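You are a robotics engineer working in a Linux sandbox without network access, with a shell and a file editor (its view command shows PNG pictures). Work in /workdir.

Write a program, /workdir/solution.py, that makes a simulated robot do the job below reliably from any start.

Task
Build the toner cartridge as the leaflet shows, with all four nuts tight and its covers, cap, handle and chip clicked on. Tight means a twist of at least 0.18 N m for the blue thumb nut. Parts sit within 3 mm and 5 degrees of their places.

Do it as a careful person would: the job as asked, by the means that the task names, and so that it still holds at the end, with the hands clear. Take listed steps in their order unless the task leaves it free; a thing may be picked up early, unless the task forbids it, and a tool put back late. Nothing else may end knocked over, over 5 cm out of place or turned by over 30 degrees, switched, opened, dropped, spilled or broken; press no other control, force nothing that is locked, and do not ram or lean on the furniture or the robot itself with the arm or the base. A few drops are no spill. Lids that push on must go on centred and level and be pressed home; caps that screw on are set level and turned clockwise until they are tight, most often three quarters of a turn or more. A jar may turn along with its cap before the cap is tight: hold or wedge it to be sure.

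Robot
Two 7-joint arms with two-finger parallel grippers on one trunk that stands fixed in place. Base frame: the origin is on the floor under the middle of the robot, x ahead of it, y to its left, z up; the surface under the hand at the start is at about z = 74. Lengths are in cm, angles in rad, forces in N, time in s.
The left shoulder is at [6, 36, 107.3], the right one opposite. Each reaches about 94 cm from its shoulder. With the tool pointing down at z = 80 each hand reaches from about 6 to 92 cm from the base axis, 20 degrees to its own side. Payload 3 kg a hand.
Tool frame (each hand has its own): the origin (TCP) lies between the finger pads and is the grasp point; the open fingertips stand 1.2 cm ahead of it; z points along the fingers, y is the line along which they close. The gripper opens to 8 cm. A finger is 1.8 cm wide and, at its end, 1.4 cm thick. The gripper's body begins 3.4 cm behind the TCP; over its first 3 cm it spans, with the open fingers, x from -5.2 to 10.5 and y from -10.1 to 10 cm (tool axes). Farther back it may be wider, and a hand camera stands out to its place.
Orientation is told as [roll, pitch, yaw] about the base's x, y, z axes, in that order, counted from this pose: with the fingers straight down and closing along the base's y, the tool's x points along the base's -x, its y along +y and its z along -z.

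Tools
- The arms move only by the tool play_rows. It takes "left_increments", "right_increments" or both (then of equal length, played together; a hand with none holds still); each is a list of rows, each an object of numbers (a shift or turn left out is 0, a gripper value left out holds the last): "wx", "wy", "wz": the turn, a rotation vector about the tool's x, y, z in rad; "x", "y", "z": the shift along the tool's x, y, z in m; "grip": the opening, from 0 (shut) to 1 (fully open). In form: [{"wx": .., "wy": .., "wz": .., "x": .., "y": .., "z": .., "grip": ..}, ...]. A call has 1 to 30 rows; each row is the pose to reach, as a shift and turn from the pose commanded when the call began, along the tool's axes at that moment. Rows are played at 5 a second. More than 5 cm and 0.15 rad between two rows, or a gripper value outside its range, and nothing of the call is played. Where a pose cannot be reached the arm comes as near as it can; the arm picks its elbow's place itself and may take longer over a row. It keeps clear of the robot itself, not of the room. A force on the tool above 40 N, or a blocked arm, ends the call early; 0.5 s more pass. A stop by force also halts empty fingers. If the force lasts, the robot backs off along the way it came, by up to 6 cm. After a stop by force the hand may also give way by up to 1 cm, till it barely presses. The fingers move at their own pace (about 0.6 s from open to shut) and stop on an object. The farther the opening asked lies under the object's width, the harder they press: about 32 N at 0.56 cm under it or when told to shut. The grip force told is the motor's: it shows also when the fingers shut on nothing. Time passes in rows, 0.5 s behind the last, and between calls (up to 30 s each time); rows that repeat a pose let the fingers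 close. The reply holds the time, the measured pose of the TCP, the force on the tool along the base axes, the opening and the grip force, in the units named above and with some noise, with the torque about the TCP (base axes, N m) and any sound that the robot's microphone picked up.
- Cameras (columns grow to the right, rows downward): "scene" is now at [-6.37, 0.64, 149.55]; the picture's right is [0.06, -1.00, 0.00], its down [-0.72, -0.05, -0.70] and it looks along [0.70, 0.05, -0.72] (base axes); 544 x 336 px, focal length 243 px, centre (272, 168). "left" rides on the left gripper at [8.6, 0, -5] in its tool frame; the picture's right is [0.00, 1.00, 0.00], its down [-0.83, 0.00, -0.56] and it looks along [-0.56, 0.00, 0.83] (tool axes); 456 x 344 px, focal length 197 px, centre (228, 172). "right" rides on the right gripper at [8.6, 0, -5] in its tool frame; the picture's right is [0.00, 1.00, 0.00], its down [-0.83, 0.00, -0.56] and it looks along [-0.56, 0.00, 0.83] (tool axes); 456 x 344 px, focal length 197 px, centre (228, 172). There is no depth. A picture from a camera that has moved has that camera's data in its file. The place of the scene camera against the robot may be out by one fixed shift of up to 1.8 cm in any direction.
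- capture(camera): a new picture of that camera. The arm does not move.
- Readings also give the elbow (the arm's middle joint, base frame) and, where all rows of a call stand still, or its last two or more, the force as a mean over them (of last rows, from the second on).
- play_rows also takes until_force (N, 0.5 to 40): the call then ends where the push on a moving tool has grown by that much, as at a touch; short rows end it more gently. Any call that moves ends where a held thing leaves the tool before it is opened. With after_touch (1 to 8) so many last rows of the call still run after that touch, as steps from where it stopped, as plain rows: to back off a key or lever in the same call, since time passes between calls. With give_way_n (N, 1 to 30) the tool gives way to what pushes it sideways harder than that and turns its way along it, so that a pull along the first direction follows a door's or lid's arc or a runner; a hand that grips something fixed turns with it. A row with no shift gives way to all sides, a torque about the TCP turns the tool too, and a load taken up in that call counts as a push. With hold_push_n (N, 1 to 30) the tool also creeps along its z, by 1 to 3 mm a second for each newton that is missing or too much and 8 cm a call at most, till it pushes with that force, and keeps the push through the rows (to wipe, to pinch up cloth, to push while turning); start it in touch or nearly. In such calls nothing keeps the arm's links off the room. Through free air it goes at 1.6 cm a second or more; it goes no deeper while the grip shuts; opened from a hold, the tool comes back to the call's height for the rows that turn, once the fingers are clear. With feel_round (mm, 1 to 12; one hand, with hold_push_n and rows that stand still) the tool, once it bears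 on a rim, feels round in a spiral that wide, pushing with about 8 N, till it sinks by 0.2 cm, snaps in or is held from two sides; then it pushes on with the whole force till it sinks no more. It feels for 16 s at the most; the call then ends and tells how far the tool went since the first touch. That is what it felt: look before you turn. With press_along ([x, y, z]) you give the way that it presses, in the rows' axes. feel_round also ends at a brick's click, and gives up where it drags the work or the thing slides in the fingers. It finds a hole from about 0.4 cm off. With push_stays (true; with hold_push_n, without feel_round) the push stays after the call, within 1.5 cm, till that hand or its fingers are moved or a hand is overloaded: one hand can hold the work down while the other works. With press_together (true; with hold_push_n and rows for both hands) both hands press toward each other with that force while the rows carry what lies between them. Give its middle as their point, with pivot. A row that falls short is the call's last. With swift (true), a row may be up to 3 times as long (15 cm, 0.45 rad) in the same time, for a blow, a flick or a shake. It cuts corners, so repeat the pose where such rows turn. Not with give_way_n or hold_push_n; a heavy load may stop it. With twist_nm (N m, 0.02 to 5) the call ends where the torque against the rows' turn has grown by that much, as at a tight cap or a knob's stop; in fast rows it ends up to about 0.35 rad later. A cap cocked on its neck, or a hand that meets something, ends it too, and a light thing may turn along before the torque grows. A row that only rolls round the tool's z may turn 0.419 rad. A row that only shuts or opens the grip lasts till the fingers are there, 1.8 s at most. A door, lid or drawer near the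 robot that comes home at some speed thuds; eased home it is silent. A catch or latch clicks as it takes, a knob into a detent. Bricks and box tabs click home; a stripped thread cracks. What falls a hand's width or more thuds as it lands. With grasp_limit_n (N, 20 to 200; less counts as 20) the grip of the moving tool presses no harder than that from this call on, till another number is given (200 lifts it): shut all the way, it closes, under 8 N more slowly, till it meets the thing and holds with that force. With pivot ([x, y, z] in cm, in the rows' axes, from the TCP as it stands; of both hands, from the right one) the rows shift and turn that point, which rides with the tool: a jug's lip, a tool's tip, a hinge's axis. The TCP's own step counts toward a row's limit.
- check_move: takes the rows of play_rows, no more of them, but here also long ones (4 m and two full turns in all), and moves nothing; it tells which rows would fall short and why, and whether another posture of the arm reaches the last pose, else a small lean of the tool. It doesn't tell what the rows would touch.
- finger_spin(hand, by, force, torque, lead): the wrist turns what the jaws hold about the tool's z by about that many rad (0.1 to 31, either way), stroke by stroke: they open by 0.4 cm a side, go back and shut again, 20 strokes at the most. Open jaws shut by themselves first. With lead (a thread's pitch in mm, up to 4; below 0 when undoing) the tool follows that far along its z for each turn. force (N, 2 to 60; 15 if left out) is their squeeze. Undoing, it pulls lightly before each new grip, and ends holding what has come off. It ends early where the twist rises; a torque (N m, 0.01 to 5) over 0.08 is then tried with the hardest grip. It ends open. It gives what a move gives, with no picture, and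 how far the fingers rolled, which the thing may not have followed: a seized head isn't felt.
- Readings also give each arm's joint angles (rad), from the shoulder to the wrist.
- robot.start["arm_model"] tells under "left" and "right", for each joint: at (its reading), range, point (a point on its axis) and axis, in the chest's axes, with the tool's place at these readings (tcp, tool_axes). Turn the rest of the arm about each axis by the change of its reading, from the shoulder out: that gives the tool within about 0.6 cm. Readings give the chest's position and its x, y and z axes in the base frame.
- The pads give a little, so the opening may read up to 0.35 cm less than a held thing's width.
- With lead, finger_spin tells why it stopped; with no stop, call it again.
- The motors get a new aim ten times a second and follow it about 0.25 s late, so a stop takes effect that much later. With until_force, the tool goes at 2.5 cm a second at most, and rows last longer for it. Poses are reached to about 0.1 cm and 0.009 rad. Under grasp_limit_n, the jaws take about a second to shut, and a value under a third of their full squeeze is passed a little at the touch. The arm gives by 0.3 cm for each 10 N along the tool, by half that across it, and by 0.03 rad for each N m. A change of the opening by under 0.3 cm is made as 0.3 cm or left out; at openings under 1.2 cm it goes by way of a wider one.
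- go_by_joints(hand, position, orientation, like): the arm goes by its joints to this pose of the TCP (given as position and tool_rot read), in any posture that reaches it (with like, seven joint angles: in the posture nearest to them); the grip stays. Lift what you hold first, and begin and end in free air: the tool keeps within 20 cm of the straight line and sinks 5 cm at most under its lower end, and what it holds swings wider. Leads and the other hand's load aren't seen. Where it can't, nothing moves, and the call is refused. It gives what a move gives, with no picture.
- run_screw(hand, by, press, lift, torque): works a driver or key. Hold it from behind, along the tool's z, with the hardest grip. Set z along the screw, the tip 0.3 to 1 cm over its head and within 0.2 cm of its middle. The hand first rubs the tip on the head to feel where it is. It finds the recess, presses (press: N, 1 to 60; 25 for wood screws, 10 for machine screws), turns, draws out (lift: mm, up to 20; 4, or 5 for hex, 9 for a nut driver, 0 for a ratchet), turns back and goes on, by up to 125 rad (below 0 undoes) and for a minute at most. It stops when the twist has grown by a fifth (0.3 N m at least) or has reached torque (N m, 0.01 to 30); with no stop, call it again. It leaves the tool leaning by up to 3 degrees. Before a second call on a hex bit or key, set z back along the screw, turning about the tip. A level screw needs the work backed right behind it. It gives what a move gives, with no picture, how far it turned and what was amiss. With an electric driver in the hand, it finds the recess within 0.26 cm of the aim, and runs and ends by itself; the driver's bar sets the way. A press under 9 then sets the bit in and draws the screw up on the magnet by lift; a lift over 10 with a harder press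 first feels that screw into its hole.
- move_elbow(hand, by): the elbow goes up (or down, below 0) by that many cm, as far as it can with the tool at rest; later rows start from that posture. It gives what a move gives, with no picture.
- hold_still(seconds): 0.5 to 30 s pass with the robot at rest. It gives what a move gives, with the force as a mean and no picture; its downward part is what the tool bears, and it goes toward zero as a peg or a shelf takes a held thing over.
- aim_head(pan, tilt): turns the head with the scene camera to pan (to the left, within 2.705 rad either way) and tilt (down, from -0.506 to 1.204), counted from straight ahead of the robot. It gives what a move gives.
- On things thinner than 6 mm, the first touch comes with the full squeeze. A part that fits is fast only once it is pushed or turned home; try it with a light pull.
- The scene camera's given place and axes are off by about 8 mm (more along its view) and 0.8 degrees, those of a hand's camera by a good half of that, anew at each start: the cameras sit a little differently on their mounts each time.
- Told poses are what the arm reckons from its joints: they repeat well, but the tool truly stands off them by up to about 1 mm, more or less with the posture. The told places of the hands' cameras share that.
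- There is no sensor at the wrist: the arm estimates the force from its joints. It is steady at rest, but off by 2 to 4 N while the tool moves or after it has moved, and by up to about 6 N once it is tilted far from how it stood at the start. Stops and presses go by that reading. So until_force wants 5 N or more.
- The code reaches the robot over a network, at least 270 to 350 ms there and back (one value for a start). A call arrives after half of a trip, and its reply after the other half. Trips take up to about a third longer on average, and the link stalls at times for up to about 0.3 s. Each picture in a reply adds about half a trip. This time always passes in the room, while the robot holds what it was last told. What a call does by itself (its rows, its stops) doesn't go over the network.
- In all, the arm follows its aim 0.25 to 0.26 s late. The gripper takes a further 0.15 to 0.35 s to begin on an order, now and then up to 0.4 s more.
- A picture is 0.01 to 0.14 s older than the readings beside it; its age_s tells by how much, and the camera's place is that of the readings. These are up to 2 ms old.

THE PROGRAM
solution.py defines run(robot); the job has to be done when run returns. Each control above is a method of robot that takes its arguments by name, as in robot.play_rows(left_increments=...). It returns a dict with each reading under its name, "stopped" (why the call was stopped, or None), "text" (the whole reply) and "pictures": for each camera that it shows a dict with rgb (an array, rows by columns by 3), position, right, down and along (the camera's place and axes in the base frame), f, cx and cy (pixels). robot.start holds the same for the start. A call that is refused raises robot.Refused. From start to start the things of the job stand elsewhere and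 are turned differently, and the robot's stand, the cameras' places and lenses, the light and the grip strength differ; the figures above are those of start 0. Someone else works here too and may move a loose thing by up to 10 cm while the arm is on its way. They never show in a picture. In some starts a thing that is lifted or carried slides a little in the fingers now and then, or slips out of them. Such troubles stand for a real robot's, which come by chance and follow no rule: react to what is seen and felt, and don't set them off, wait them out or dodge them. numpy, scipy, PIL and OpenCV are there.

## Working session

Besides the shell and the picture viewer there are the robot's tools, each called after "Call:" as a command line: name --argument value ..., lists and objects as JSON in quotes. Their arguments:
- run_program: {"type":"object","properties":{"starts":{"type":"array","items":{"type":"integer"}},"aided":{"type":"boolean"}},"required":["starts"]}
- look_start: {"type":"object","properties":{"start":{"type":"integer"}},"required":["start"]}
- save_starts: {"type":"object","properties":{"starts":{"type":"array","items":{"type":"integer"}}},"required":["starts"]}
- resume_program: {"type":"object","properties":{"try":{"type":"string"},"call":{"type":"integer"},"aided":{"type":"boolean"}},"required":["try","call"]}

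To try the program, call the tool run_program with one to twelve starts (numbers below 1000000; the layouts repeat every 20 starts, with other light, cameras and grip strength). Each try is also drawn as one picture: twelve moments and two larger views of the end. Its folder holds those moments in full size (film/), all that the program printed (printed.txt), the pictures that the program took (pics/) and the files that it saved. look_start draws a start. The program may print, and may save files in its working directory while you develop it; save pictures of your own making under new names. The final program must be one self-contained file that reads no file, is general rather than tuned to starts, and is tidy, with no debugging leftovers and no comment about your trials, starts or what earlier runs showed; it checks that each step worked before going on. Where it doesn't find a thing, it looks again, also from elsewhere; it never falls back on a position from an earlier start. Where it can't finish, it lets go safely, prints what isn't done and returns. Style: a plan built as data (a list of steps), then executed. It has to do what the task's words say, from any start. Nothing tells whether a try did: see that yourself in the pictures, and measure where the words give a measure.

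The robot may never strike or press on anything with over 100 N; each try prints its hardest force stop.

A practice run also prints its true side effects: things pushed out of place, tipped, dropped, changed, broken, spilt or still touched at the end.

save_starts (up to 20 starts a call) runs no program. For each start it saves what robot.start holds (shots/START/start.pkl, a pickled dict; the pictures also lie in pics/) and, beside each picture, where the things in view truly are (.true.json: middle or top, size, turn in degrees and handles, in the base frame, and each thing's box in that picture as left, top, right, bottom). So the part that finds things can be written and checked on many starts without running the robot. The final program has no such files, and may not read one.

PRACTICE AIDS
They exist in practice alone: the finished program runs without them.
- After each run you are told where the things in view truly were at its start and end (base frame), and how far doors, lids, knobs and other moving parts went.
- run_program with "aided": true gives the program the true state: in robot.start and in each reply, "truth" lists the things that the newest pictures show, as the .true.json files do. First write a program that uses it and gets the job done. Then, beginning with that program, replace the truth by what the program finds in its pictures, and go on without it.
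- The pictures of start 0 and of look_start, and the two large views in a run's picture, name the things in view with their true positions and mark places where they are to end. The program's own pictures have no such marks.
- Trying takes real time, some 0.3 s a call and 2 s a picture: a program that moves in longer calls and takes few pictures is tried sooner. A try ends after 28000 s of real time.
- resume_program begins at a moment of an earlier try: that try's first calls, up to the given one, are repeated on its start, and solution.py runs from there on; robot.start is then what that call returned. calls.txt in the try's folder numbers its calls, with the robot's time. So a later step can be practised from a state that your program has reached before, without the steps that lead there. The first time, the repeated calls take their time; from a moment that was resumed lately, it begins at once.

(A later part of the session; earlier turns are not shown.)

```bash
cd /workdir && cat src/60_world.py src/70_planning.py
```

```text
# ---------------------------------------------------------------- what stands where

WORK_AREA = grid(np.arange(42, 96, 0.5), np.arange(-66, 70, 0.5))
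STANDING = ("housing", "rack", "tray", "mat")
ANY_LEVEL = (0.3, 1.5, 2.7, 4.0)
CRISP, SEEN, SURE = 0.55, 1.0, 1.35
STANDING_PLAY = np.array([0.4, 0.4, 0.1, 0.003, 0.003, 0.03])


def levelled(frame):
    return flat(*frame[:2, 3], TABLE, heading(frame))


class Obstacles:
    """The table and the things (shape, pose) that a hand or a part has to keep clear of."""

    def __init__(self, things):
        self.broad = [(shape, inverse(frame)) for shape, frame in things if shape.step > 0.6]
        self.points = np.concatenate([np.zeros((0, 3))] + [
            apply(frame, np.r_[shape.lines[:, :3], shape.skin[:0 if shape.step > 0.6 else None, :3]])
            for shape, frame in things])

    def gap(self, shape, frame):
        """The room around a shape at this pose; of more than 2 cm nothing is told."""
        corners = apply(frame, shape.corners)
        low, high = corners.min(0) - 2, corners.max(0) + 2
        near = self.points[self.points[:, 2] > low[2]]
        near = near[((near > low) & (near < high)).all(1)]
        return min(low[2] + 2 - TABLE, shape.distance(apply(inverse(frame), near)).min(initial=2),
                   *(other.distance(apply(back, corners)).min() for other, back in self.broad))


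class World:
    """The robot's two arms, and the things as they were last seen."""

    def __init__(self, robot):
        self.robot, news = robot, dict(robot.start)
        self.arms = self.left, self.right = [Arm(robot, name, news) for name in ("left", "right")]
        self.standing, self.loose, self.mounted = {}, [], {}

    @property
    def housing(self):
        return self.standing["housing"]

    @property
    def bodies(self):
        return list(self.standing.values()) + self.loose

    @property
    def plates(self):
        return [body for body in self.standing.values() if body.shape.paint == "slate"]

    def others(self, *but):
        return [(body.shape, body.frame) for body in self.bodies if body not in but]

    def partner(self, arm):
        return self.right if arm is self.left else self.left

    def hand(self, arm):
        return hand_shape(arm.opening), arm.tool

    def assemble(self):
        """Makes the housing's shape that of all that is mounted so far."""
        self.housing.shape = housing_shape()
        for seat, height in self.mounted.items():
            self.housing.shape.add(KINDS[seat.name].shape, shift(z=height) @ seat.frame)

    # ---- moving

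    def room_for(self, arm, opening=None):
        """A function that tells the room around the arm's hand, and what it holds, at a pose of the tool."""
        obstacles = Obstacles(self.others(arm.held) + [self.hand(self.partner(arm))])
        load = [(hand_shape(max(arm.opening, round(opening or 0, 1))), np.eye(4))]
        load += [(arm.held.shape, arm.in_hand)] if arm.held else []
        return lambda tool: min(obstacles.gap(shape, tool @ frame) for shape, frame in load)

    def travel(self, arm, goal, opening=None):
        """Takes the hand up, across and down to the goal, by the lowest way that keeps clear."""
        if arm.pressing:
            arm.back_off()
        room, pace = self.room_for(arm, opening), 3.5 if arm.held else 4.5
        lowest = min(arm.aim[2, 3], goal[2, 3])
        ways = sorted(itertools.product(np.arange(0, 27, 1.5), (0, 8, 18)), key=sum)
        for rise, back in ways:
            up, over = (shift(z=max(lowest + rise - frame[2, 3], 0)) @ frame for frame in (arm.aim, goal))
            corners = [up, shift(-back) @ up, shift(-back) @ over, over] if back else [up, over]
            across = (frame for a, b in zip(corners, corners[1:]) for frame in arm.path(a, b, 3))
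            if all(room(frame) > 1.3 for frame in itertools.chain((over, up), across)):
                legs = [(up, 2)] + [(corner, pace) for corner in corners[1:]] + [(goal, 2)]
                return arm.go(legs, opening)
        raise Trouble(f"there is no free way for the {arm.name} hand")

    def park(self, arm):
        if not alike(arm.aim, arm.home, 2, 0.1):
            self.travel(arm, arm.home)

    # ---- looking

    def look(self, arm):
        data = arm.call("capture", camera=arm.name)["pictures"][arm.name]
        if arm.cast is None:
            arm.cast = colour_cast(data["rgb"])
        hands = [(hand_shape(arm.opening, False), arm.tool), self.hand(self.partner(arm))]
        return Picture(data, arm.tool @ arm.mount, arm.cast, hands)

    def view(self, arm, target, distance, yaw=0.0, pitch=0.0, aside=0.0):
        """A picture of the target, from as near to the given distance and side as the hand can go."""
        middle = arm.easiest_yaw(pose(target))
        tool = tool_at(target, middle + np.clip(wrap(yaw - middle), -2.4, 2.4), pitch)
        tool, room = tool @ pose(aside * Y - apply(arm.mount, distance * Z)), self.room_for(arm)
        for _ in range(60):
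            if arm.spare(tool) < 1.5:
                tool = pose(unit(arm.shoulder - tool[:3, 3])) @ tool
            elif room(tool) < 1.9:
                tool = shift(-0.5, 0, 1) @ tool
        self.travel(arm, tool)
        return self.look(arm)

    def nearer_arm(self, point):
        return min(self.arms, key=lambda arm: np.linalg.norm(arm.shoulder - point))

    def vacancy(self, body):
        """A function that tells at which poses the body would not lie inside another."""
        solid = [(shape, inverse(frame)) for shape, frame in self.others(body)
                 if (shape.paint == "slate") == (body.shape.paint == "slate")]
        probes = body.shape.middle + np.outer(np.linspace(-0.35, 0.35, 5) * np.ptp(body.shape.corners[:, 0]), X)
        if body.name in STANDING:
            probes[:, 2] = 0.2

        def vacant(frames):
            points = (probes @ frames[:, :3, :3].transpose(0, 2, 1) + frames[:, None, :3, 3]).reshape(-1, 3)
            inside = np.any([np.zeros(len(points))] + [s.distance(apply(back, points)) < 0.08 for s, back in solid], 0)
            return inside.reshape(-1, 5).sum(1) < 2
        return vacant

    def spot(self, pictures, body, spots, levels):
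        """The likeliest body like this one that the pictures show over the spots, apart from those already known."""
        kind, others, vacant, leeway = KINDS[body.name], self.others(body), self.vacancy(body), self.leeway(body)
        frames = guesses(pictures, kind, body.shape, spots, levels, vacant)
        found = pick_out(pictures, body.shape, frames, leeway, others, vacant, level=True)
        if found and body.name not in STANDING:
            found += pick_out(pictures, body.shape, np.array([b.frame for b in found] * 3), leeway, others, vacant)
        best = likeliest(pictures, kind, found, leeway, others)
        return right_way_round(pictures, kind, best, others) if best and not kind.twin else best

    @staticmethod
    def leeway(body):
        """The steps by which a search shifts and turns a guess."""
        if body.name in STANDING:
            return np.array([1.2, 1.2, 0.3, 1e-4, 1e-4, 0.1])
        return KINDS[body.name].play(0.6, min(0.3, 1.0 / body.shape.radius))

    @staticmethod
    def adopt(body, found, enough=SEEN):
        """Takes over the pose of what was found, if that is convincing."""
        if found is None or found.merit < enough:
            return False
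        body.frame, body.match, body.rating = found.frame, found.match, found.rating
        return True

    def stood(self, pictures, body, frame, reaches=(3, 2, 1.5, 1.5)):
        """A standing body, fitted to the pictures from about this pose."""
        found = Body(body.shape, levelled(frame), STANDING_PLAY)
        fit(pictures, [found], self.others(body), reaches)
        found.rating = rating(pictures, body.shape, found.frame[None])[0]
        return found

    def track(self, picture, body):
        """Corrects a standing body's pose by a close picture; returns whether it still is about where it was."""
        near, wide = (self.stood([picture], body, body.frame, (*first, 3, 2, 1.5, 1.5)) for first in ((), (8, 5)))
        found = wide if wide.match > near.match + 0.02 else near
        return found.match > CRISP and alike(found.frame, body.frame, 0.7, 0.04) and self.adopt(body, found, 0)

    def refind_standing(self, pictures, body):
        frames = improve(pictures, body.shape, np.array([levelled(body.frame)] * 10), self.leeway(body), level=True)
        kept, best = (self.stood(pictures, body, frame, (6, 4, 3, 2, 1.5)) for frame in (body.frame, frames[0]))
        if max(kept.merit, best.merit) < SURE:
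            spots = WORK_AREA[np.linalg.norm(WORK_AREA - body.centre[:2], axis=1) < 14]
            far = self.spot(pictures, body, spots, [KINDS[body.name].level])
            best = best_of([best, far and self.stood(pictures, body, far.frame)])
        found = best if best.merit > kept.merit + 0.03 else kept
        return found.match > CRISP and self.adopt(body, found, 0.8)

    def refind(self, pictures, body):
        """Finds a body again, where it was or some way off; returns whether the pictures show it."""
        if body.name in STANDING:
            return self.refind_standing(pictures, body)
        kind, others, leeway = KINDS[body.name], self.others(body), self.leeway(body)
        kept = judged(pictures, body.shape, body.frame, 0.3 * leeway, others)
        found = [kept] + pick_out(pictures, body.shape, np.array([body.frame] * 10), leeway, others)
        kept, best = (likeliest(pictures, kind, bodies, 0.5 * leeway, others) for bodies in ([kept], found))
        if kind.small or best.merit < SURE:
            spots = WORK_AREA[np.linalg.norm(WORK_AREA - body.centre[:2], axis=1) < (4 if kept.merit > SEEN else 14)]
            levels = ANY_LEVEL if kept.merit < SEEN else [body.shape.lowest(body.frame) - TABLE]
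            best = best_of([best, self.spot(pictures, body, spots, levels)])
        return self.adopt(body, kept if kept.merit + (0.02 if kind.small else 0.1) > best.merit else best)

    def oversee(self, arm):
        """Finds the housing anew, in a picture that shows all of it."""
        picture = self.view(arm, self.housing.centre, 25, 0, 0.3)
        if not self.refind([picture], self.housing):
            self.search(self.housing)

    def search(self, body):
        """Looks for a body all over the table, beginning where it was last seen."""
        places = sorted(grid([56, 74], [-40, -14, 12, 38], [TABLE]), key=lambda p: np.linalg.norm(p - body.centre))
        levels = [KINDS[body.name].level] if body.name in STANDING else ANY_LEVEL
        for place in [np.r_[body.centre[:2], TABLE]] + places:
            arm = self.nearer_arm(place)
            self.park(self.partner(arm))
            pictures = [self.view(arm, place, 27, 0, 0.3, aside) for aside in (-6, 6)]
            spots = WORK_AREA[np.abs(WORK_AREA - place[:2]).max(1) < 22]
            if self.adopt(body, self.spot(pictures, body, spots, levels)):
                return
        raise Trouble(f"the {body.name} is nowhere to be seen")

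    def check_hold(self, picture, arm, in_the_clear=True):
        """Finds how the held part sits in the fingers; it can only have slid or turned between the pads.

        A greater slide is believed only where nothing else is near, and the picture leaves no doubt.
        """
        part, kind, closing = arm.held, KINDS[arm.held.name], np.abs(arm.in_hand[1, :3]) > 0.7
        others, pads = self.others(part), np.c_[grid([-0.6, 0, 0.6], [0], [-0.3, 0.3, 0.9]), np.ones(9)]

        def gripped(frames):
            points = (inverse(frames) @ arm.tool @ pads.T).transpose(0, 2, 1)[..., :3]
            gaps = part.shape.distance(points.reshape(-1, 3)).reshape(len(frames), -1).min(1)
            return gaps < part.shape.distance(apply(inverse(arm.in_hand), pads[:, :3])).min().clip(0) + 0.3

        def play(slide, turn):
            return kind.play(np.where(closing, 0.02, slide), np.where(closing, turn, 0.004))

        best = kept = judged([picture], part.shape, part.frame, play(0.06, 0.015), others)
        for slide in (0.4, 1.2) if in_the_clear else ():
            if best.merit < SURE or slide < 1:
                frames = np.array([part.frame] * 16)
                found = pick_out([picture], part.shape, frames, play(slide, slide / 3), others, gripped)
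                best = best_of([best] + found)
        if not self.adopt(part, best, max(SURE - 0.15, kept.merit + (0.3 if kind.small else 0.15))):
            self.adopt(part, kept, SEEN + 0.15)
        arm.in_hand = inverse(arm.tool) @ part.frame


# ---------------------------------------------------------------- choosing arm, grip and place

@dataclass(eq=False)
class Seat:
    """Where a part belongs, in the housing's frame, and how it gets there.

    stops: the heights above the seat at which it is lined up on its way down. release: the height
    at which it is let go or pressed. rest: the height at which it then stays. presses: points on
    the part where fingertips may press it home; only parts that click on have them. feels: whether
    it may feel round for its place when it comes down on a rim.
    """
    name: str
    frame: np.ndarray
    stops: tuple
    release: float
    rest: float = 0.0
    presses: tuple = ()
    feels: bool = True


@dataclass(eq=False)
class Station:
    """The poses that a part may have at one end of a move, and what the hand has to mind there.

    facing: how much it matters that the hand's camera is on the robot's side.
    """
    frames: np.ndarray
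    obstacles: Obstacles
    taking: bool = False
    floors: np.ndarray = TABLE
    steepest: float = 1.1
    costs: np.ndarray = 0.0
    facing: float = 0.0


@dataclass(eq=False)
class Move:
    """An arm, a grip, and the part's pose at each station; seated: the last in the housing's frame, if it is a seat."""
    arm: Arm
    grip: Grip
    frames: list
    cost: float
    seated: np.ndarray = None

    def tool(self, station=0):
        return self.frames[station] @ self.grip.frame


def crowding(gap):
    """What it costs to have so little room."""
    return np.where(gap > 0.04, 1.2 * np.clip(1 - gap / 0.5, 0, 1) ** 2 + 0.3 * np.clip(1 - gap / 1.5, 0, 1), np.inf)


def best_move(arm, grips, stations):
    """The cheapest move of one arm. Room is the slowest to reckon, so it is guessed until a choice hangs on it."""
    strains, costs = [], []
    for station in stations:
        tools = station.frames[:, None] @ np.array([grip.frame for grip in grips])
        strain = (arm.strain(tools, station.steepest) + np.reshape(station.costs, (-1, 1))
                  + station.facing * (1 + tools[..., 0, 0]))
        guess = strain + 0.25 + crowding(hand_shape(3.0).lowest(tools) - np.reshape(station.floors, (-1, 1)))
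        usable = np.isfinite(guess).any(0)
        grips = list(itertools.compress(grips, usable))
        strains, costs = ([table[:, usable] for table in tables] for tables in (strains + [strain], costs + [guess]))
        if not grips:
            return None
    totals = np.array([grip.cost for grip in grips]) + sum(cost.min(0) for cost in costs)
    checked, best = set(), None
    for _ in range(600):
        g = totals.argmin()
        if totals[g] >= (best.cost if best else np.inf):
            break
        grip, rows = grips[g], [cost[:, g].argmin() for cost in costs]
        for end, (station, row) in enumerate(zip(stations, rows)):
            if (end, row, g) not in checked:
                checked.add((end, row, g))
                hand = hand_shape(round(grip.to_take if station.taking else grip.to_leave, 1))
                gap = station.obstacles.gap(hand, station.frames[row] @ grip.frame)
                costs[end][row, g] = strains[end][row, g] + crowding(gap)
        total = grip.cost + sum(cost[row, g] for cost, row in zip(costs, rows))
        if total < (best.cost if best else np.inf):
            best = Move(arm, grip, [station.frames[row] for station, row in zip(stations, rows)], total)
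        totals[g] = grip.cost + sum(cost[:, g].min() for cost in costs)
    return best


def choose(arms, grips, *stations):
    """The cheapest move of any of the arms; None if nothing will do."""
    if not all(len(station.frames) for station in stations):
        return None
    return min(filter(None, (best_move(arm, grips, stations) for arm in arms)), key=lambda m: m.cost, default=None)


def taking(world, part, frame):
    kind = KINDS[part.name]
    obstacles = Obstacles(world.others(part) + [(part.shape, frame)])
    return Station(kind.same_as(frame), obstacles, True, part.shape.lowest(frame) if kind.small else TABLE)


def leaving(world, part, frames, costs=0.0, steepest=1.1, facing=0.0):
    floors = part.shape.lowest(frames) - 0.1 if KINDS[part.name].small else TABLE
    return Station(frames, Obstacles(world.others(part)), False, floors, steepest, costs, facing)


def seating(world, part, seat):
    kind = KINDS[part.name]
    frames = kind.same_as(world.housing.frame @ shift(z=seat.release) @ seat.frame)
    return leaving(world, part, frames, steepest=0.35 if kind.small else 0.65, facing=0.3)


def spots_on(plate, border):
    """Places all over a plate, in its frame."""
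    return grid(*[spaced(border - size, size - border, 2.5) for size in plate.shape.corners.max(0)[:2]], [PLATE])


def small_berths(world, part, upright=True):
    """Poses in which a small part can be set down in order to be taken anew, and what each costs.

    It may be let go a little tilted, and falls upright; or it is laid with its top toward the
    robot, where there is room for the hand to lean that sets it up.
    """
    spots = np.concatenate([apply(plate.frame, spots_on(plate, 2)) for plate in world.plates])
    points = Obstacles(world.others(part)).points
    room = cKDTree(points[points[:, 2] > TABLE + PLATE + 0.45, :2]).query(spots[:, :2])[0] - part.shape.radius
    merit = np.minimum(room, 6) - 0.1 * np.linalg.norm(spots - part.centre, axis=1)
    chosen = []
    for spot in spots[room > 1.5][np.argsort(-merit[room > 1.5])]:
        if len(chosen) < 8 and all(math.dist(spot, other) > 5 for other in chosen):
            chosen.append(spot)
    tilts = [UPRIGHT] + [axis * angle for axis, angle in ((X, 0.26), (X, 0.13), (Y, 0.26)) for axis in (axis, -axis)]
    if upright:
        turns = [(yaw, tilt, tilt) for yaw in np.arange(12) * math.pi / 6 for tilt in tilts]
    else:
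        turns = [(yaw - side * HALF, X * side * HALF + tilt, tilt)
                 for yaw in (-0.3, 0, 0.3) for side in (-1, 1) for tilt in tilts[:3]]
    lying = np.array([flat(0, 0, 0.1, yaw) @ KINDS[part.name].lying(rest) for yaw, rest, _ in turns])
    frames = pose(np.reshape(chosen, (-1, 1, 3))) @ lying
    costs = [1.5 * np.linalg.norm(tilt) for *_, tilt in turns] + 0.15 * RANDOM.random(frames.shape[:2])
    return frames.reshape(-1, 4, 4), costs.ravel()


def long_berths(world, part):
    """Poses in which a long part lies steady on one of the plates, clear of all else, and what each costs."""
    lying = KINDS[part.name].lying(UPRIGHT)
    length, width = apply(lying, part.shape.corners).max(0)[:2]
    sole = grid(spaced(-0.85 * length, 0.85 * length, 0.4), [-0.6 * width, 0.6 * width], [0])
    around = grid(spaced(-length - 1, length + 1, 0.6), spaced(-width - 1, width + 1, 0.7), [0])
    quarters = (sole[:, None, :2] * grid([-1, 1], [-1, 1]) > [0.3 * length, 0]).all(2)
    frames = []
    for plate in world.plates:
        boxes = plate.shape.boxes
        places = (pose(spots_on(plate, 1) * [1, 1, 0])[:, None] @ spin(np.outer(range(4), Z * HALF))).reshape(-1, 4, 4)
        under, near = (points @ places[:, :3, :3].transpose(0, 2, 1) + places[:, None, :3, 3] for points in (sole, around))
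        heights, nearby = ((((points[..., None, :2] > boxes[:, 0, :2]) & (points[..., None, :2] < boxes[:, 1, :2])).all(-1)
                            * boxes[:, 1, 2]).max(-1) for points in (under, near))
        places[:, 2, 3] = nearby.max(1) + 0.1
        steady = ((heights > nearby.max(1, keepdims=True) - 0.05) @ quarters).all(1)
        things = cKDTree(apply(inverse(plate.frame), Obstacles(world.others(part, plate)).points)[:, :2])
        clear = things.query(near[steady][..., :2], distance_upper_bound=0.6)[0].min(1, initial=np.inf) > 0.6
        frames += list(plate.frame @ places[steady][clear] @ lying)
    frames = np.reshape(frames, (-1, 4, 4))
    return frames, 0.01 * apart(frames, part.frame)[0]


def berths(world, part):
    return small_berths(world, part) if KINDS[part.name].small else long_berths(world, part)


def onward(world, kind, frames, home):
    """For each pose of a part, the least that it would cost to bring it from there to its seat."""
    grips, costs = np.array([grip.frame for grip in kind.grips]), np.array([grip.cost for grip in kind.grips])
    return np.min([(arm.strain(frames[:, None] @ grips) + arm.strain(home.frames[:, None] @ grips, home.steepest).min(0)
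                    + costs).min(1, initial=np.inf) for arm in world.arms], axis=0)


def route(world, part, seat):
    """The next move of a part: to its seat if one hold will do, else to a berth from which it can go on."""
    kind, home, here = KINDS[part.name], seating(world, part, seat), taking(world, part, part.frame)
    direct = choose(world.arms, kind.grips, here, home)
    if direct:
        direct.seated = inverse(world.housing.frame) @ direct.frames[1]
        return direct
    frames, costs = berths(world, part)
    if not kind.small:
        costs = costs + onward(world, kind, frames, home)
    for _ in range(8):
        move = choose(world.arms, kind.grips, here, leaving(world, part, frames, costs))
        if not move:
            break
        left = flat(*move.frames[1][:3, 3], heading(move.frames[1])) if kind.small else move.frames[1]
        if choose(world.arms, kind.grips, taking(world, part, shift(z=-0.1) @ left), home):
            return move
        other = ~alike(frames, move.frames[1], 1.5, 4 if kind.small else 1)
        frames, costs = frames[other], costs[other]
    if not kind.small:
        return None
    frames, costs = small_berths(world, part, upright=False)
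    return choose(world.arms, kind.grips, here, leaving(world, part, frames, costs + 5 * alike(frames, part.frame, 4, 0.6)))
```

```bash
cd /workdir && cat src/80_survey.py src/85_skills.py
```

```text
# ---------------------------------------------------------------- the first look round

LOADS = {"rack": ("drum", "supply", "developer", "charge", "auger"),
         "tray": ("guard", "metering", "lid", "bar", "bar"),
         "mat": ("cap", "handle", "nut", "nut", "nut", "nut", "chip")}


def unplaced(name, near=(68, 0, TABLE)):
    return Body(KINDS[name].shape, pose(near), name=name)


def calibrate(world, arm, pictures, bodies, reaches, marks=None):
    """Finds how a hand's camera really sits, from its views of the bodies and of marks on its own fingers."""
    for body in bodies:
        body.play = 0.2 * world.leeway(body) * np.r_[1, 1, 1, np.abs(body.frame[2, :3]) + 1e-3]
        if body.name in STANDING:
            body.frame, body.play = levelled(body.frame), (1, 1, 0.2 if marks else 1e-4, 1e-4, 1e-4, 0.1)
    play = np.repeat((0.6, 0.01), 3) if bodies else (0.5, 0.5, 0.5, 1e-4, 1e-4, 0.01)
    arm.mount = arm.mount @ fit(pictures, bodies, world.others(*bodies), reaches, play, marks)


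def find_leaflet(world, pictures):
    """The leaflet leans back behind the housing; its foot is where the table turns white."""
    x, y = world.housing.frame[:2, 3]
    xs = x + np.arange(8, 26, 0.2)
    points = grid(xs, y + np.arange(-10, 10, 0.5), [TABLE])
    shown = np.array([p.shows(points, world.others()) for p in pictures])
    white = np.array([p.sample(p.project(points), p.evidence(0.7)[..., PAINTS.index("white")]) for p in pictures])
    counts, whites = (values.sum(0).reshape(len(xs), -1).sum(1) for values in (shown, shown * white))
    foot = xs[np.cumsum(0.2 * counts - whites).argmax()]
    return Body(leaflet_shape(), shift(foot, y, TABLE) @ spin(Y * math.pi / 6), name="leaflet")


def find_part(world, pictures, name, plate):
    """Finds a part on or beside its plate. A roller is likeliest to lie right across the rack."""
    body, kind, found = unplaced(name), KINDS[name], []
    if kind.round_axis == 0:
        frames = plate.frame @ pose(grid([0], np.arange(-12, 12, 0.1), [2.6]))
        frames = frames[world.vacancy(body)(frames)]
        best = frames[rating(pictures, body.shape, frames).argmax()]
        found = [judged(pictures, body.shape, best, kind.play(0.1, 0.01), world.others())]
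    if not world.adopt(body, best_of(found), 0.9):
        offsets = apply(inverse(plate.frame), np.c_[WORK_AREA, np.full(len(WORK_AREA), TABLE)])[:, :2]
        spots = WORK_AREA[(np.abs(offsets) < plate.shape.corners.max(0)[:2] + 5).all(1)]
        if not world.adopt(body, world.spot(pictures, body, spots, [kind.level])):
            return
    world.loose.append(body)


def survey(world):
    """Finds the housing, the plates and the parts on them."""
    left, right = world.arms
    wide = [world.view(right, (68, -16, TABLE), 37, 0, 0.4), world.view(left, (68, 27, TABLE), 37, 0, 0.4)]
    for name in ("housing", "rack", "tray", "mat"):
        body = unplaced(name)
        found = [world.spot([picture], body, WORK_AREA, [KINDS[name].level]) for picture in wide]
        if not world.adopt(body, best_of(found), 0.8):
            world.search(body)
        world.standing[name] = body
    housing, rack, tray, mat = world.standing.values()
    middle, pads = (housing.centre + mat.centre) / 2, pads_shape(8.0)
    views = {left: [wide[1], world.view(left, rack.centre, 28, 0.7, 0.4)],
             right: [wide[0], world.view(right, middle, 28, 1.1, 0.4), world.view(right, tray.centre, 28, -0.7, 0.4)]}
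    views[left].append(world.view(left, middle, 28, -1.1, 0.4))
    for arm, pictures in views.items():
        calibrate(world, arm, pictures, world.plates, (14, 10, 7, 5, 3))
        calibrate(world, arm, pictures, [], (8, 5, 3, 2), pads)
        world.refind(pictures, housing)
        calibrate(world, arm, pictures, world.bodies, (5, 3, 2, 1.5), pads)
    showing = {"rack": views[left][:2], "tray": views[right][::2], "mat": views[right][:2] + views[left][::2]}
    known, world.standing["leaflet"] = world.bodies, find_leaflet(world, showing["mat"])
    for plate, names in LOADS.items():
        for name in names:
            find_part(world, showing[plate], name, world.standing[plate])
    for arm, pictures in views.items():
        calibrate(world, arm, pictures, known + world.loose, (2, 1.5), pads)


# ---------------------------------------------------------------- taking, setting down, pressing

ATTEMPTS = 9


def examine(world, arm, part, tool):
    """Looks closely at a part from two sides of a tool pose, and at the housing if the part is on it."""
    world.park(world.partner(arm))
    distance, pitch = (16, 0.1) if KINDS[part.name].small else (20, 0.4)
    pictures = [world.view(arm, part.centre, distance, arm.yaw(tool), pitch, aside) for aside in (-5.5, 5.5)]
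    if part is not world.housing and math.dist(part.centre, world.housing.centre) < 17:
        world.refind(pictures, world.housing)
    return world.refind(pictures, part)


def take(world, part, move):
    """Closes the fingers on the part."""
    arm, tool = move.arm, move.tool()
    world.travel(arm, tool @ shift(z=-2.5), move.grip.to_take)
    arm.settle(tool @ shift(z=-2.5))
    if arm.feel(tool, 0.5, 8) and not alike(arm.tool, tool, 0.3, 0.05):
        arm.back_off(4)
        arm.shunned.append(tool)
        raise Trouble(f"the fingers met something on their way to the {part.name}")
    arm.shut()
    if abs(arm.opening + 0.1 - move.grip.width) > 0.35:
        arm.open(move.grip.to_take)
        arm.back_off()
        raise Trouble(f"the fingers did not close on the {part.name}")
    missed_by = twist(inverse(arm.tool) @ tool) * [1, 0, 1, 0, 1, 0]
    arm.held, arm.move, arm.in_hand = part, move, untwist(missed_by) @ inverse(move.grip.frame)
    part.frame = arm.tool @ arm.in_hand


def let_go(arm):
    arm.open(arm.move.grip.to_leave)
    arm.back_off()


def place_held(arm, station):
    """The best of a station's poses for the part as it now sits in the hand, or None."""
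    move = choose([arm], [Grip(inverse(arm.in_hand), arm.move.grip.width, 0.0)], station)
    return move and move.frames[0]


def set_down(world, arm, wanted):
    """Sets the held part down where wanted or, if that can no longer be done, on some berth."""
    part = arm.held
    for looked in (False, True):
        goal = place_held(arm, leaving(world, part, wanted[None]))
        if goal is None:
            goal = place_held(arm, leaving(world, part, *berths(world, part)))
        if goal is None:
            break
        world.travel(arm, shift(z=2) @ goal @ inverse(arm.in_hand))
        if not looked:
            world.check_hold(world.look(arm), arm)
    arm.feel(shift(z=TABLE - part.shape.lowest(part.frame)) @ arm.aim if goal is None else goal @ inverse(arm.in_hand),
             0.5, 7)
    let_go(arm)


def push(arm):
    """Presses straight down, harder and harder, until something clicks; returns whether it did."""
    clicks = arm.clicks
    for _ in range(9):
        clicked = arm.clicks > clicks
        stopped = arm.play(arm.path(arm.aim, shift(z=-0.25) @ arm.aim, 0.13))
        if clicked or stopped or arm.reading("ft_force")[2] > 30:
            break
    arm.play([shift(z=0.05) @ arm.tool] * 2)
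    return arm.clicks > clicks


def stance(world, arms, tools, opening, extra=()):
    """The best of some tool poses, given in the housing's frame with their costs, for a hand that holds nothing."""
    grips = [Grip(tool, opening - 1.4, cost) for tool, cost in tools]
    return choose(arms, grips, Station(world.housing.frame[None], Obstacles(world.others() + list(extra)), True))


def fingertips_over(points, yaws):
    """Poses of a tool whose fingertips hang just over one of the points."""
    return [(flat(*point) @ shift(z=0.6) @ spin(Z * yaw) @ spin(Y * pitch) @ shift(z=TIP) @ DOWNWARD, 0.1 * i)
            for i, point in enumerate(points) for yaw in yaws for pitch in (-0.3, -0.15, 0, 0.15, 0.3)]


def press_home(world, seat):
    """Presses a part that lies on its seat with the closed fingertips; returns whether it clicked."""
    clicked = False
    for points in seat.presses:
        move = stance(world, world.arms, fingertips_over(apply(seat.frame, points), np.arange(8) * math.pi / 4), 0.0)
        if move:
            world.park(world.partner(move.arm))
            world.travel(move.arm, shift(z=1) @ move.tool(), 0.0)
            clicks = move.arm.clicks
            move.arm.feel(shift(z=-0.7) @ move.tool(), 0.3, 7)
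            push(move.arm)
            clicked |= move.arm.clicks > clicks
            move.arm.back_off()
    return clicked


# ---------------------------------------------------------------- mounting a part

def over_seat(world, arm, seat, height):
    """The pose of the tool that holds its part at this height over the seat."""
    return world.housing.frame @ shift(z=height - seat.release) @ arm.move.seated @ inverse(arm.in_hand)


def bring_over(world, arm, seat):
    """Carries the held part over its seat, and sees how it sits in the fingers and where the housing is."""
    part, taken = arm.held, arm.in_hand
    world.park(world.partner(arm))
    for _ in range(3):
        world.travel(arm, over_seat(world, arm, seat, seat.stops[0] + 2.5))
        picture = world.look(arm)
        world.check_hold(picture, arm)
        if not alike(arm.in_hand, taken, 0.35, 0.08):
            goal = place_held(arm, seating(world, part, seat))
            if goal is None:
                raise Trouble(f"the {part.name} can't be mounted as it is held")
            arm.move.seated, taken = inverse(world.housing.frame) @ goal, arm.in_hand
        elif world.track(picture, world.housing):
            return
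        else:
            world.oversee(arm)
    world.travel(arm, over_seat(world, arm, seat, seat.stops[0] + 2.5))


def line_up(world, arm, seat, height):
    """Brings the held part to this height, right over its seat."""
    for _ in range(3):
        arm.settle(over_seat(world, arm, seat, height), 1.0)
        picture = world.look(arm)
        world.check_hold(picture, arm, in_the_clear=False)
        world.track(picture, world.housing)
        if alike(arm.tool, over_seat(world, arm, seat, height), 0.15, 0.015):
            break
    arm.settle(over_seat(world, arm, seat, height), 1.0)


def put_on(world, arm, seat):
    """Lines the held part up over its seat and lowers it; returns whether it went all the way."""
    part, kind = arm.held, KINDS[seat.name]
    bring_over(world, arm, seat)
    for height, below in zip(seat.stops, seat.stops[1:] + (seat.release,)):
        line_up(world, arm, seat, height)
        goal, before = over_seat(world, arm, seat, below), arm.in_hand
        stopped = arm.feel(goal, 0.3, 7)
        if seat.feels and (arm.tool[2, 3] - goal[2, 3] > 0.28 or stopped and not kind.small):
            arm.press(8, feel_round=4)
        if not kind.small:
            world.check_hold(world.look(arm), arm)
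        short = part.centre[2] - apply(goal @ before, part.shape.middle)[2]
        if short > 0.3 or kind.off(before, arm.in_hand)[1] > 0.04:
            arm.go([(shift(z=seat.stops[0] + 1 - below) @ arm.tool, 1.0)])
            world.oversee(arm)
            return False
    return True


def is_on(world, part, seat):
    distance, angle = KINDS[part.name].off(part.frame, world.housing.frame @ shift(z=seat.rest) @ seat.frame)
    return distance < 0.3 and angle < (0.2 if KINDS[part.name].small else 0.06)


def next_part(world, seat):
    """The handiest loose part of the kind that the seat takes."""
    parts = [part for part in world.loose if part.name == seat.name]
    if not parts:
        parts = [unplaced(seat.name)]
        world.search(parts[0])
        world.loose += parts
    goal = world.housing.frame @ seat.frame
    return min(parts, key=lambda part: math.dist(part.centre, goal[:3, 3]) + 30 * slant(part.frame))


def recover(world):
    """Sets down what a hand still holds, and takes the hands off the work."""
    for arm in world.arms:
        for _ in range(2):
            with contextlib.suppress(Trouble):
                if arm.held:
                    set_down(world, arm, shift(z=0.1) @ arm.move.frames[0])
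                elif arm.pressing:
                    arm.back_off()


def mount(world, seat):
    """Brings a part to its seat, by as many moves as it takes, and makes sure that it sits there."""
    part, arm, clicked = next_part(world, seat), None, False
    for _ in range(ATTEMPTS):
        try:
            move = None if arm and is_on(world, part, seat) else route(world, part, seat)
            arm = move.arm if move else arm or world.nearer_arm(part.centre)
            if not examine(world, arm, part, move.tool() if move else arm.tool):
                world.search(part)
                continue
            if is_on(world, part, seat):
                break
            move = route(world, part, seat)
            if move is None:
                raise Trouble(f"no hand can move the {part.name} on")
            if move.arm is not arm:
                continue
            take(world, part, move)
            if move.seated is None:
                set_down(world, arm, move.frames[1])
                continue
            clicks = arm.clicks
            if not any(put_on(world, arm, seat) for _ in range(3)):
                raise Trouble(f"the {part.name} would not go on")
            clicked = bool(seat.presses) and (arm.clicks > clicks or push(arm))
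            let_go(arm)
            part.frame = world.housing.frame @ shift(z=seat.rest) @ seat.frame
        except Trouble as trouble:
            print(f"  {trouble}")
            recover(world)
    else:
        raise Trouble(f"the {part.name} is not home")
    world.loose.remove(part)
    world.mounted[seat] = seat.rest
    world.assemble()
    if seat.presses and not clicked and not press_home(world, seat):
        raise Trouble(f"the {part.name} did not click")


def draw_near(world, easy=72.0, farthest=3.8):
    """Slides the housing toward the robot if it stands at the end of the arms' reach."""
    housing = world.housing
    things = Obstacles([(body.shape, body.frame) for body in world.bodies if body is not housing]).points
    for _ in range(3):
        ways = [way for way in np.arange(0, min(housing.frame[0, 3] - easy, farthest), 0.2)
                if housing.shape.distance(apply(inverse(shift(-way) @ housing.frame), things)).min() > 1.2]
        move = choose(world.arms, KINDS["housing"].grips, taking(world, housing, housing.frame))
        if not move or max(ways, default=0) < 1:
            return
        with contextlib.suppress(Trouble):
            if not examine(world, move.arm, housing, move.tool()):
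                world.search(housing)
            elif alike(housing.frame, move.frames[0], 1.0, 0.05):
                move.frames[0] = housing.frame
                take(world, housing, move)
                move.arm.feel(shift(-max(ways)) @ move.arm.aim, 0.5, 15)
                let_go(move.arm)
                return


# ---------------------------------------------------------------- tightening a nut

STROKE, LEAD, NUT_OPENING, NUT_HOLD = 4.9, 0.1, 3.3, 2.0
SWEEP = Shape(step=1.0).rod((0, 0, 0), 2, (3, 30), 11.5)


def hold_down(world, arm, turning):
    """Presses on the bearing bar of the arm's side, so that the housing does not turn with a nut."""
    points = [(x, 13.3 * arm.side, END_WALL + 0.8) for x in (2, 0.5, -5.5)]
    tools = fingertips_over(points, np.array([0, -0.3, 0.3]) - arm.side * HALF)
    move = stance(world, [arm], tools, 0.0, [(SWEEP, pose(turning))])
    if move:
        world.travel(arm, shift(z=4) @ move.tool(), 0.0)
        if not world.track(world.look(arm), world.housing):
            raise Trouble("the housing is not where it was")
        tool = world.housing.frame @ move.grip.frame
        arm.go([(shift(z=0.4) @ tool, 1.5)])
        arm.pressing = True
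        arm.feel(shift(z=-0.9) @ tool, 0.25, 7)
        arm.press(15, push_stays=True)


def stroke(arm):
    """Turns the held nut as far as the wrist goes and takes it anew; returns whether the twist stopped it."""
    turn = [{"wz": STROKE * i / 12, "z": 0.0015 * i / 12} for i in range(1, 13)]
    back = [{"wz": STROKE * i / 12} for i in range(11, -1, -1)]
    rows = turn + [turn[-1], {**turn[-1], "grip": NUT_OPENING / 8}] + back + [{}, {"grip": 0.0}]
    return bool(arm.rows(rows, twist_nm=0.45))


def screw_down(world, arm, seat):
    """Runs a nut down its stud and pulls it tight; returns whether it came to that."""
    def start():
        centre = apply(world.housing.frame @ seat.frame, Z * NUT_HOLD)
        return tool_at(centre, arm.easiest_yaw(pose(centre)) + STROKE / 2)

    world.travel(arm, shift(z=4) @ start(), NUT_OPENING + 0.5)
    if not world.track(world.look(arm), world.housing):
        raise Trouble("the housing is not where it was")
    arm.settle(shift(z=2) @ start())
    if arm.feel(start(), 0.5, 8):
        raise Trouble("the fingers met something on their way to the nut")
    arm.settle(start())
    arm.shut()
    if abs(arm.opening - 2.5) > 0.3:
        raise Trouble("the fingers did not close on the nut")
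    for _ in range(2 + int(2 * math.pi * world.mounted[seat] / LEAD / STROKE)):
        if stroke(arm):
            break
    arm.open(NUT_OPENING)
    arm.settle(start())
    for _ in range(1):
        reply = arm.call("finger_spin", hand=arm.name, by=6, force=60, torque=0.25, lead=10 * LEAD)
        arm.aim = arm.tool
    return True


def height_on_stud(world, arm, seat):
    """How far above its seat the hand's camera sees a nut."""
    picture, heights = world.look(arm), np.arange(-0.1, 1.0, 0.03)
    world.track(picture, world.housing)
    frames = world.housing.frame @ pose(np.outer(heights, Z)) @ seat.frame
    world.mounted[seat] = max(heights[rating([picture], KINDS["nut"].shape, frames).argmax()], 0.0)
    world.assemble()
    return world.mounted[seat]


def tighten(world, seat):
    """Screws down the nut that waits on this stud, while the other hand holds the housing."""
    for _ in range(4):
        stud = apply(world.housing.frame @ seat.frame, Z * NUT_HOLD)
        arms = sorted(world.arms, key=lambda arm: -arm.side * seat.frame[1, 3])
        arm = next((arm for arm in arms if arm.spare(tool_at(stud)) > 0.3), None)
        if arm is None:
            break
        try:
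            other = world.partner(arm)
            if arm is arms[0] and not other.pressing:
                world.park(arm)
                hold_down(world, other, stud)
            if arm is not arms[0] or not other.pressing:
                world.park(other)
            try:
                tight = screw_down(world, arm, seat)
            finally:
                arm.open(NUT_OPENING)
                arm.back_off(4)
            if height_on_stud(world, arm, seat) < 0.3 and tight:
                return
        except Trouble as trouble:
            print(f"  {trouble}")
            recover(world)
            world.park(world.partner(arm))
            world.oversee(arm)
    raise Trouble("the nut is not tight")
```

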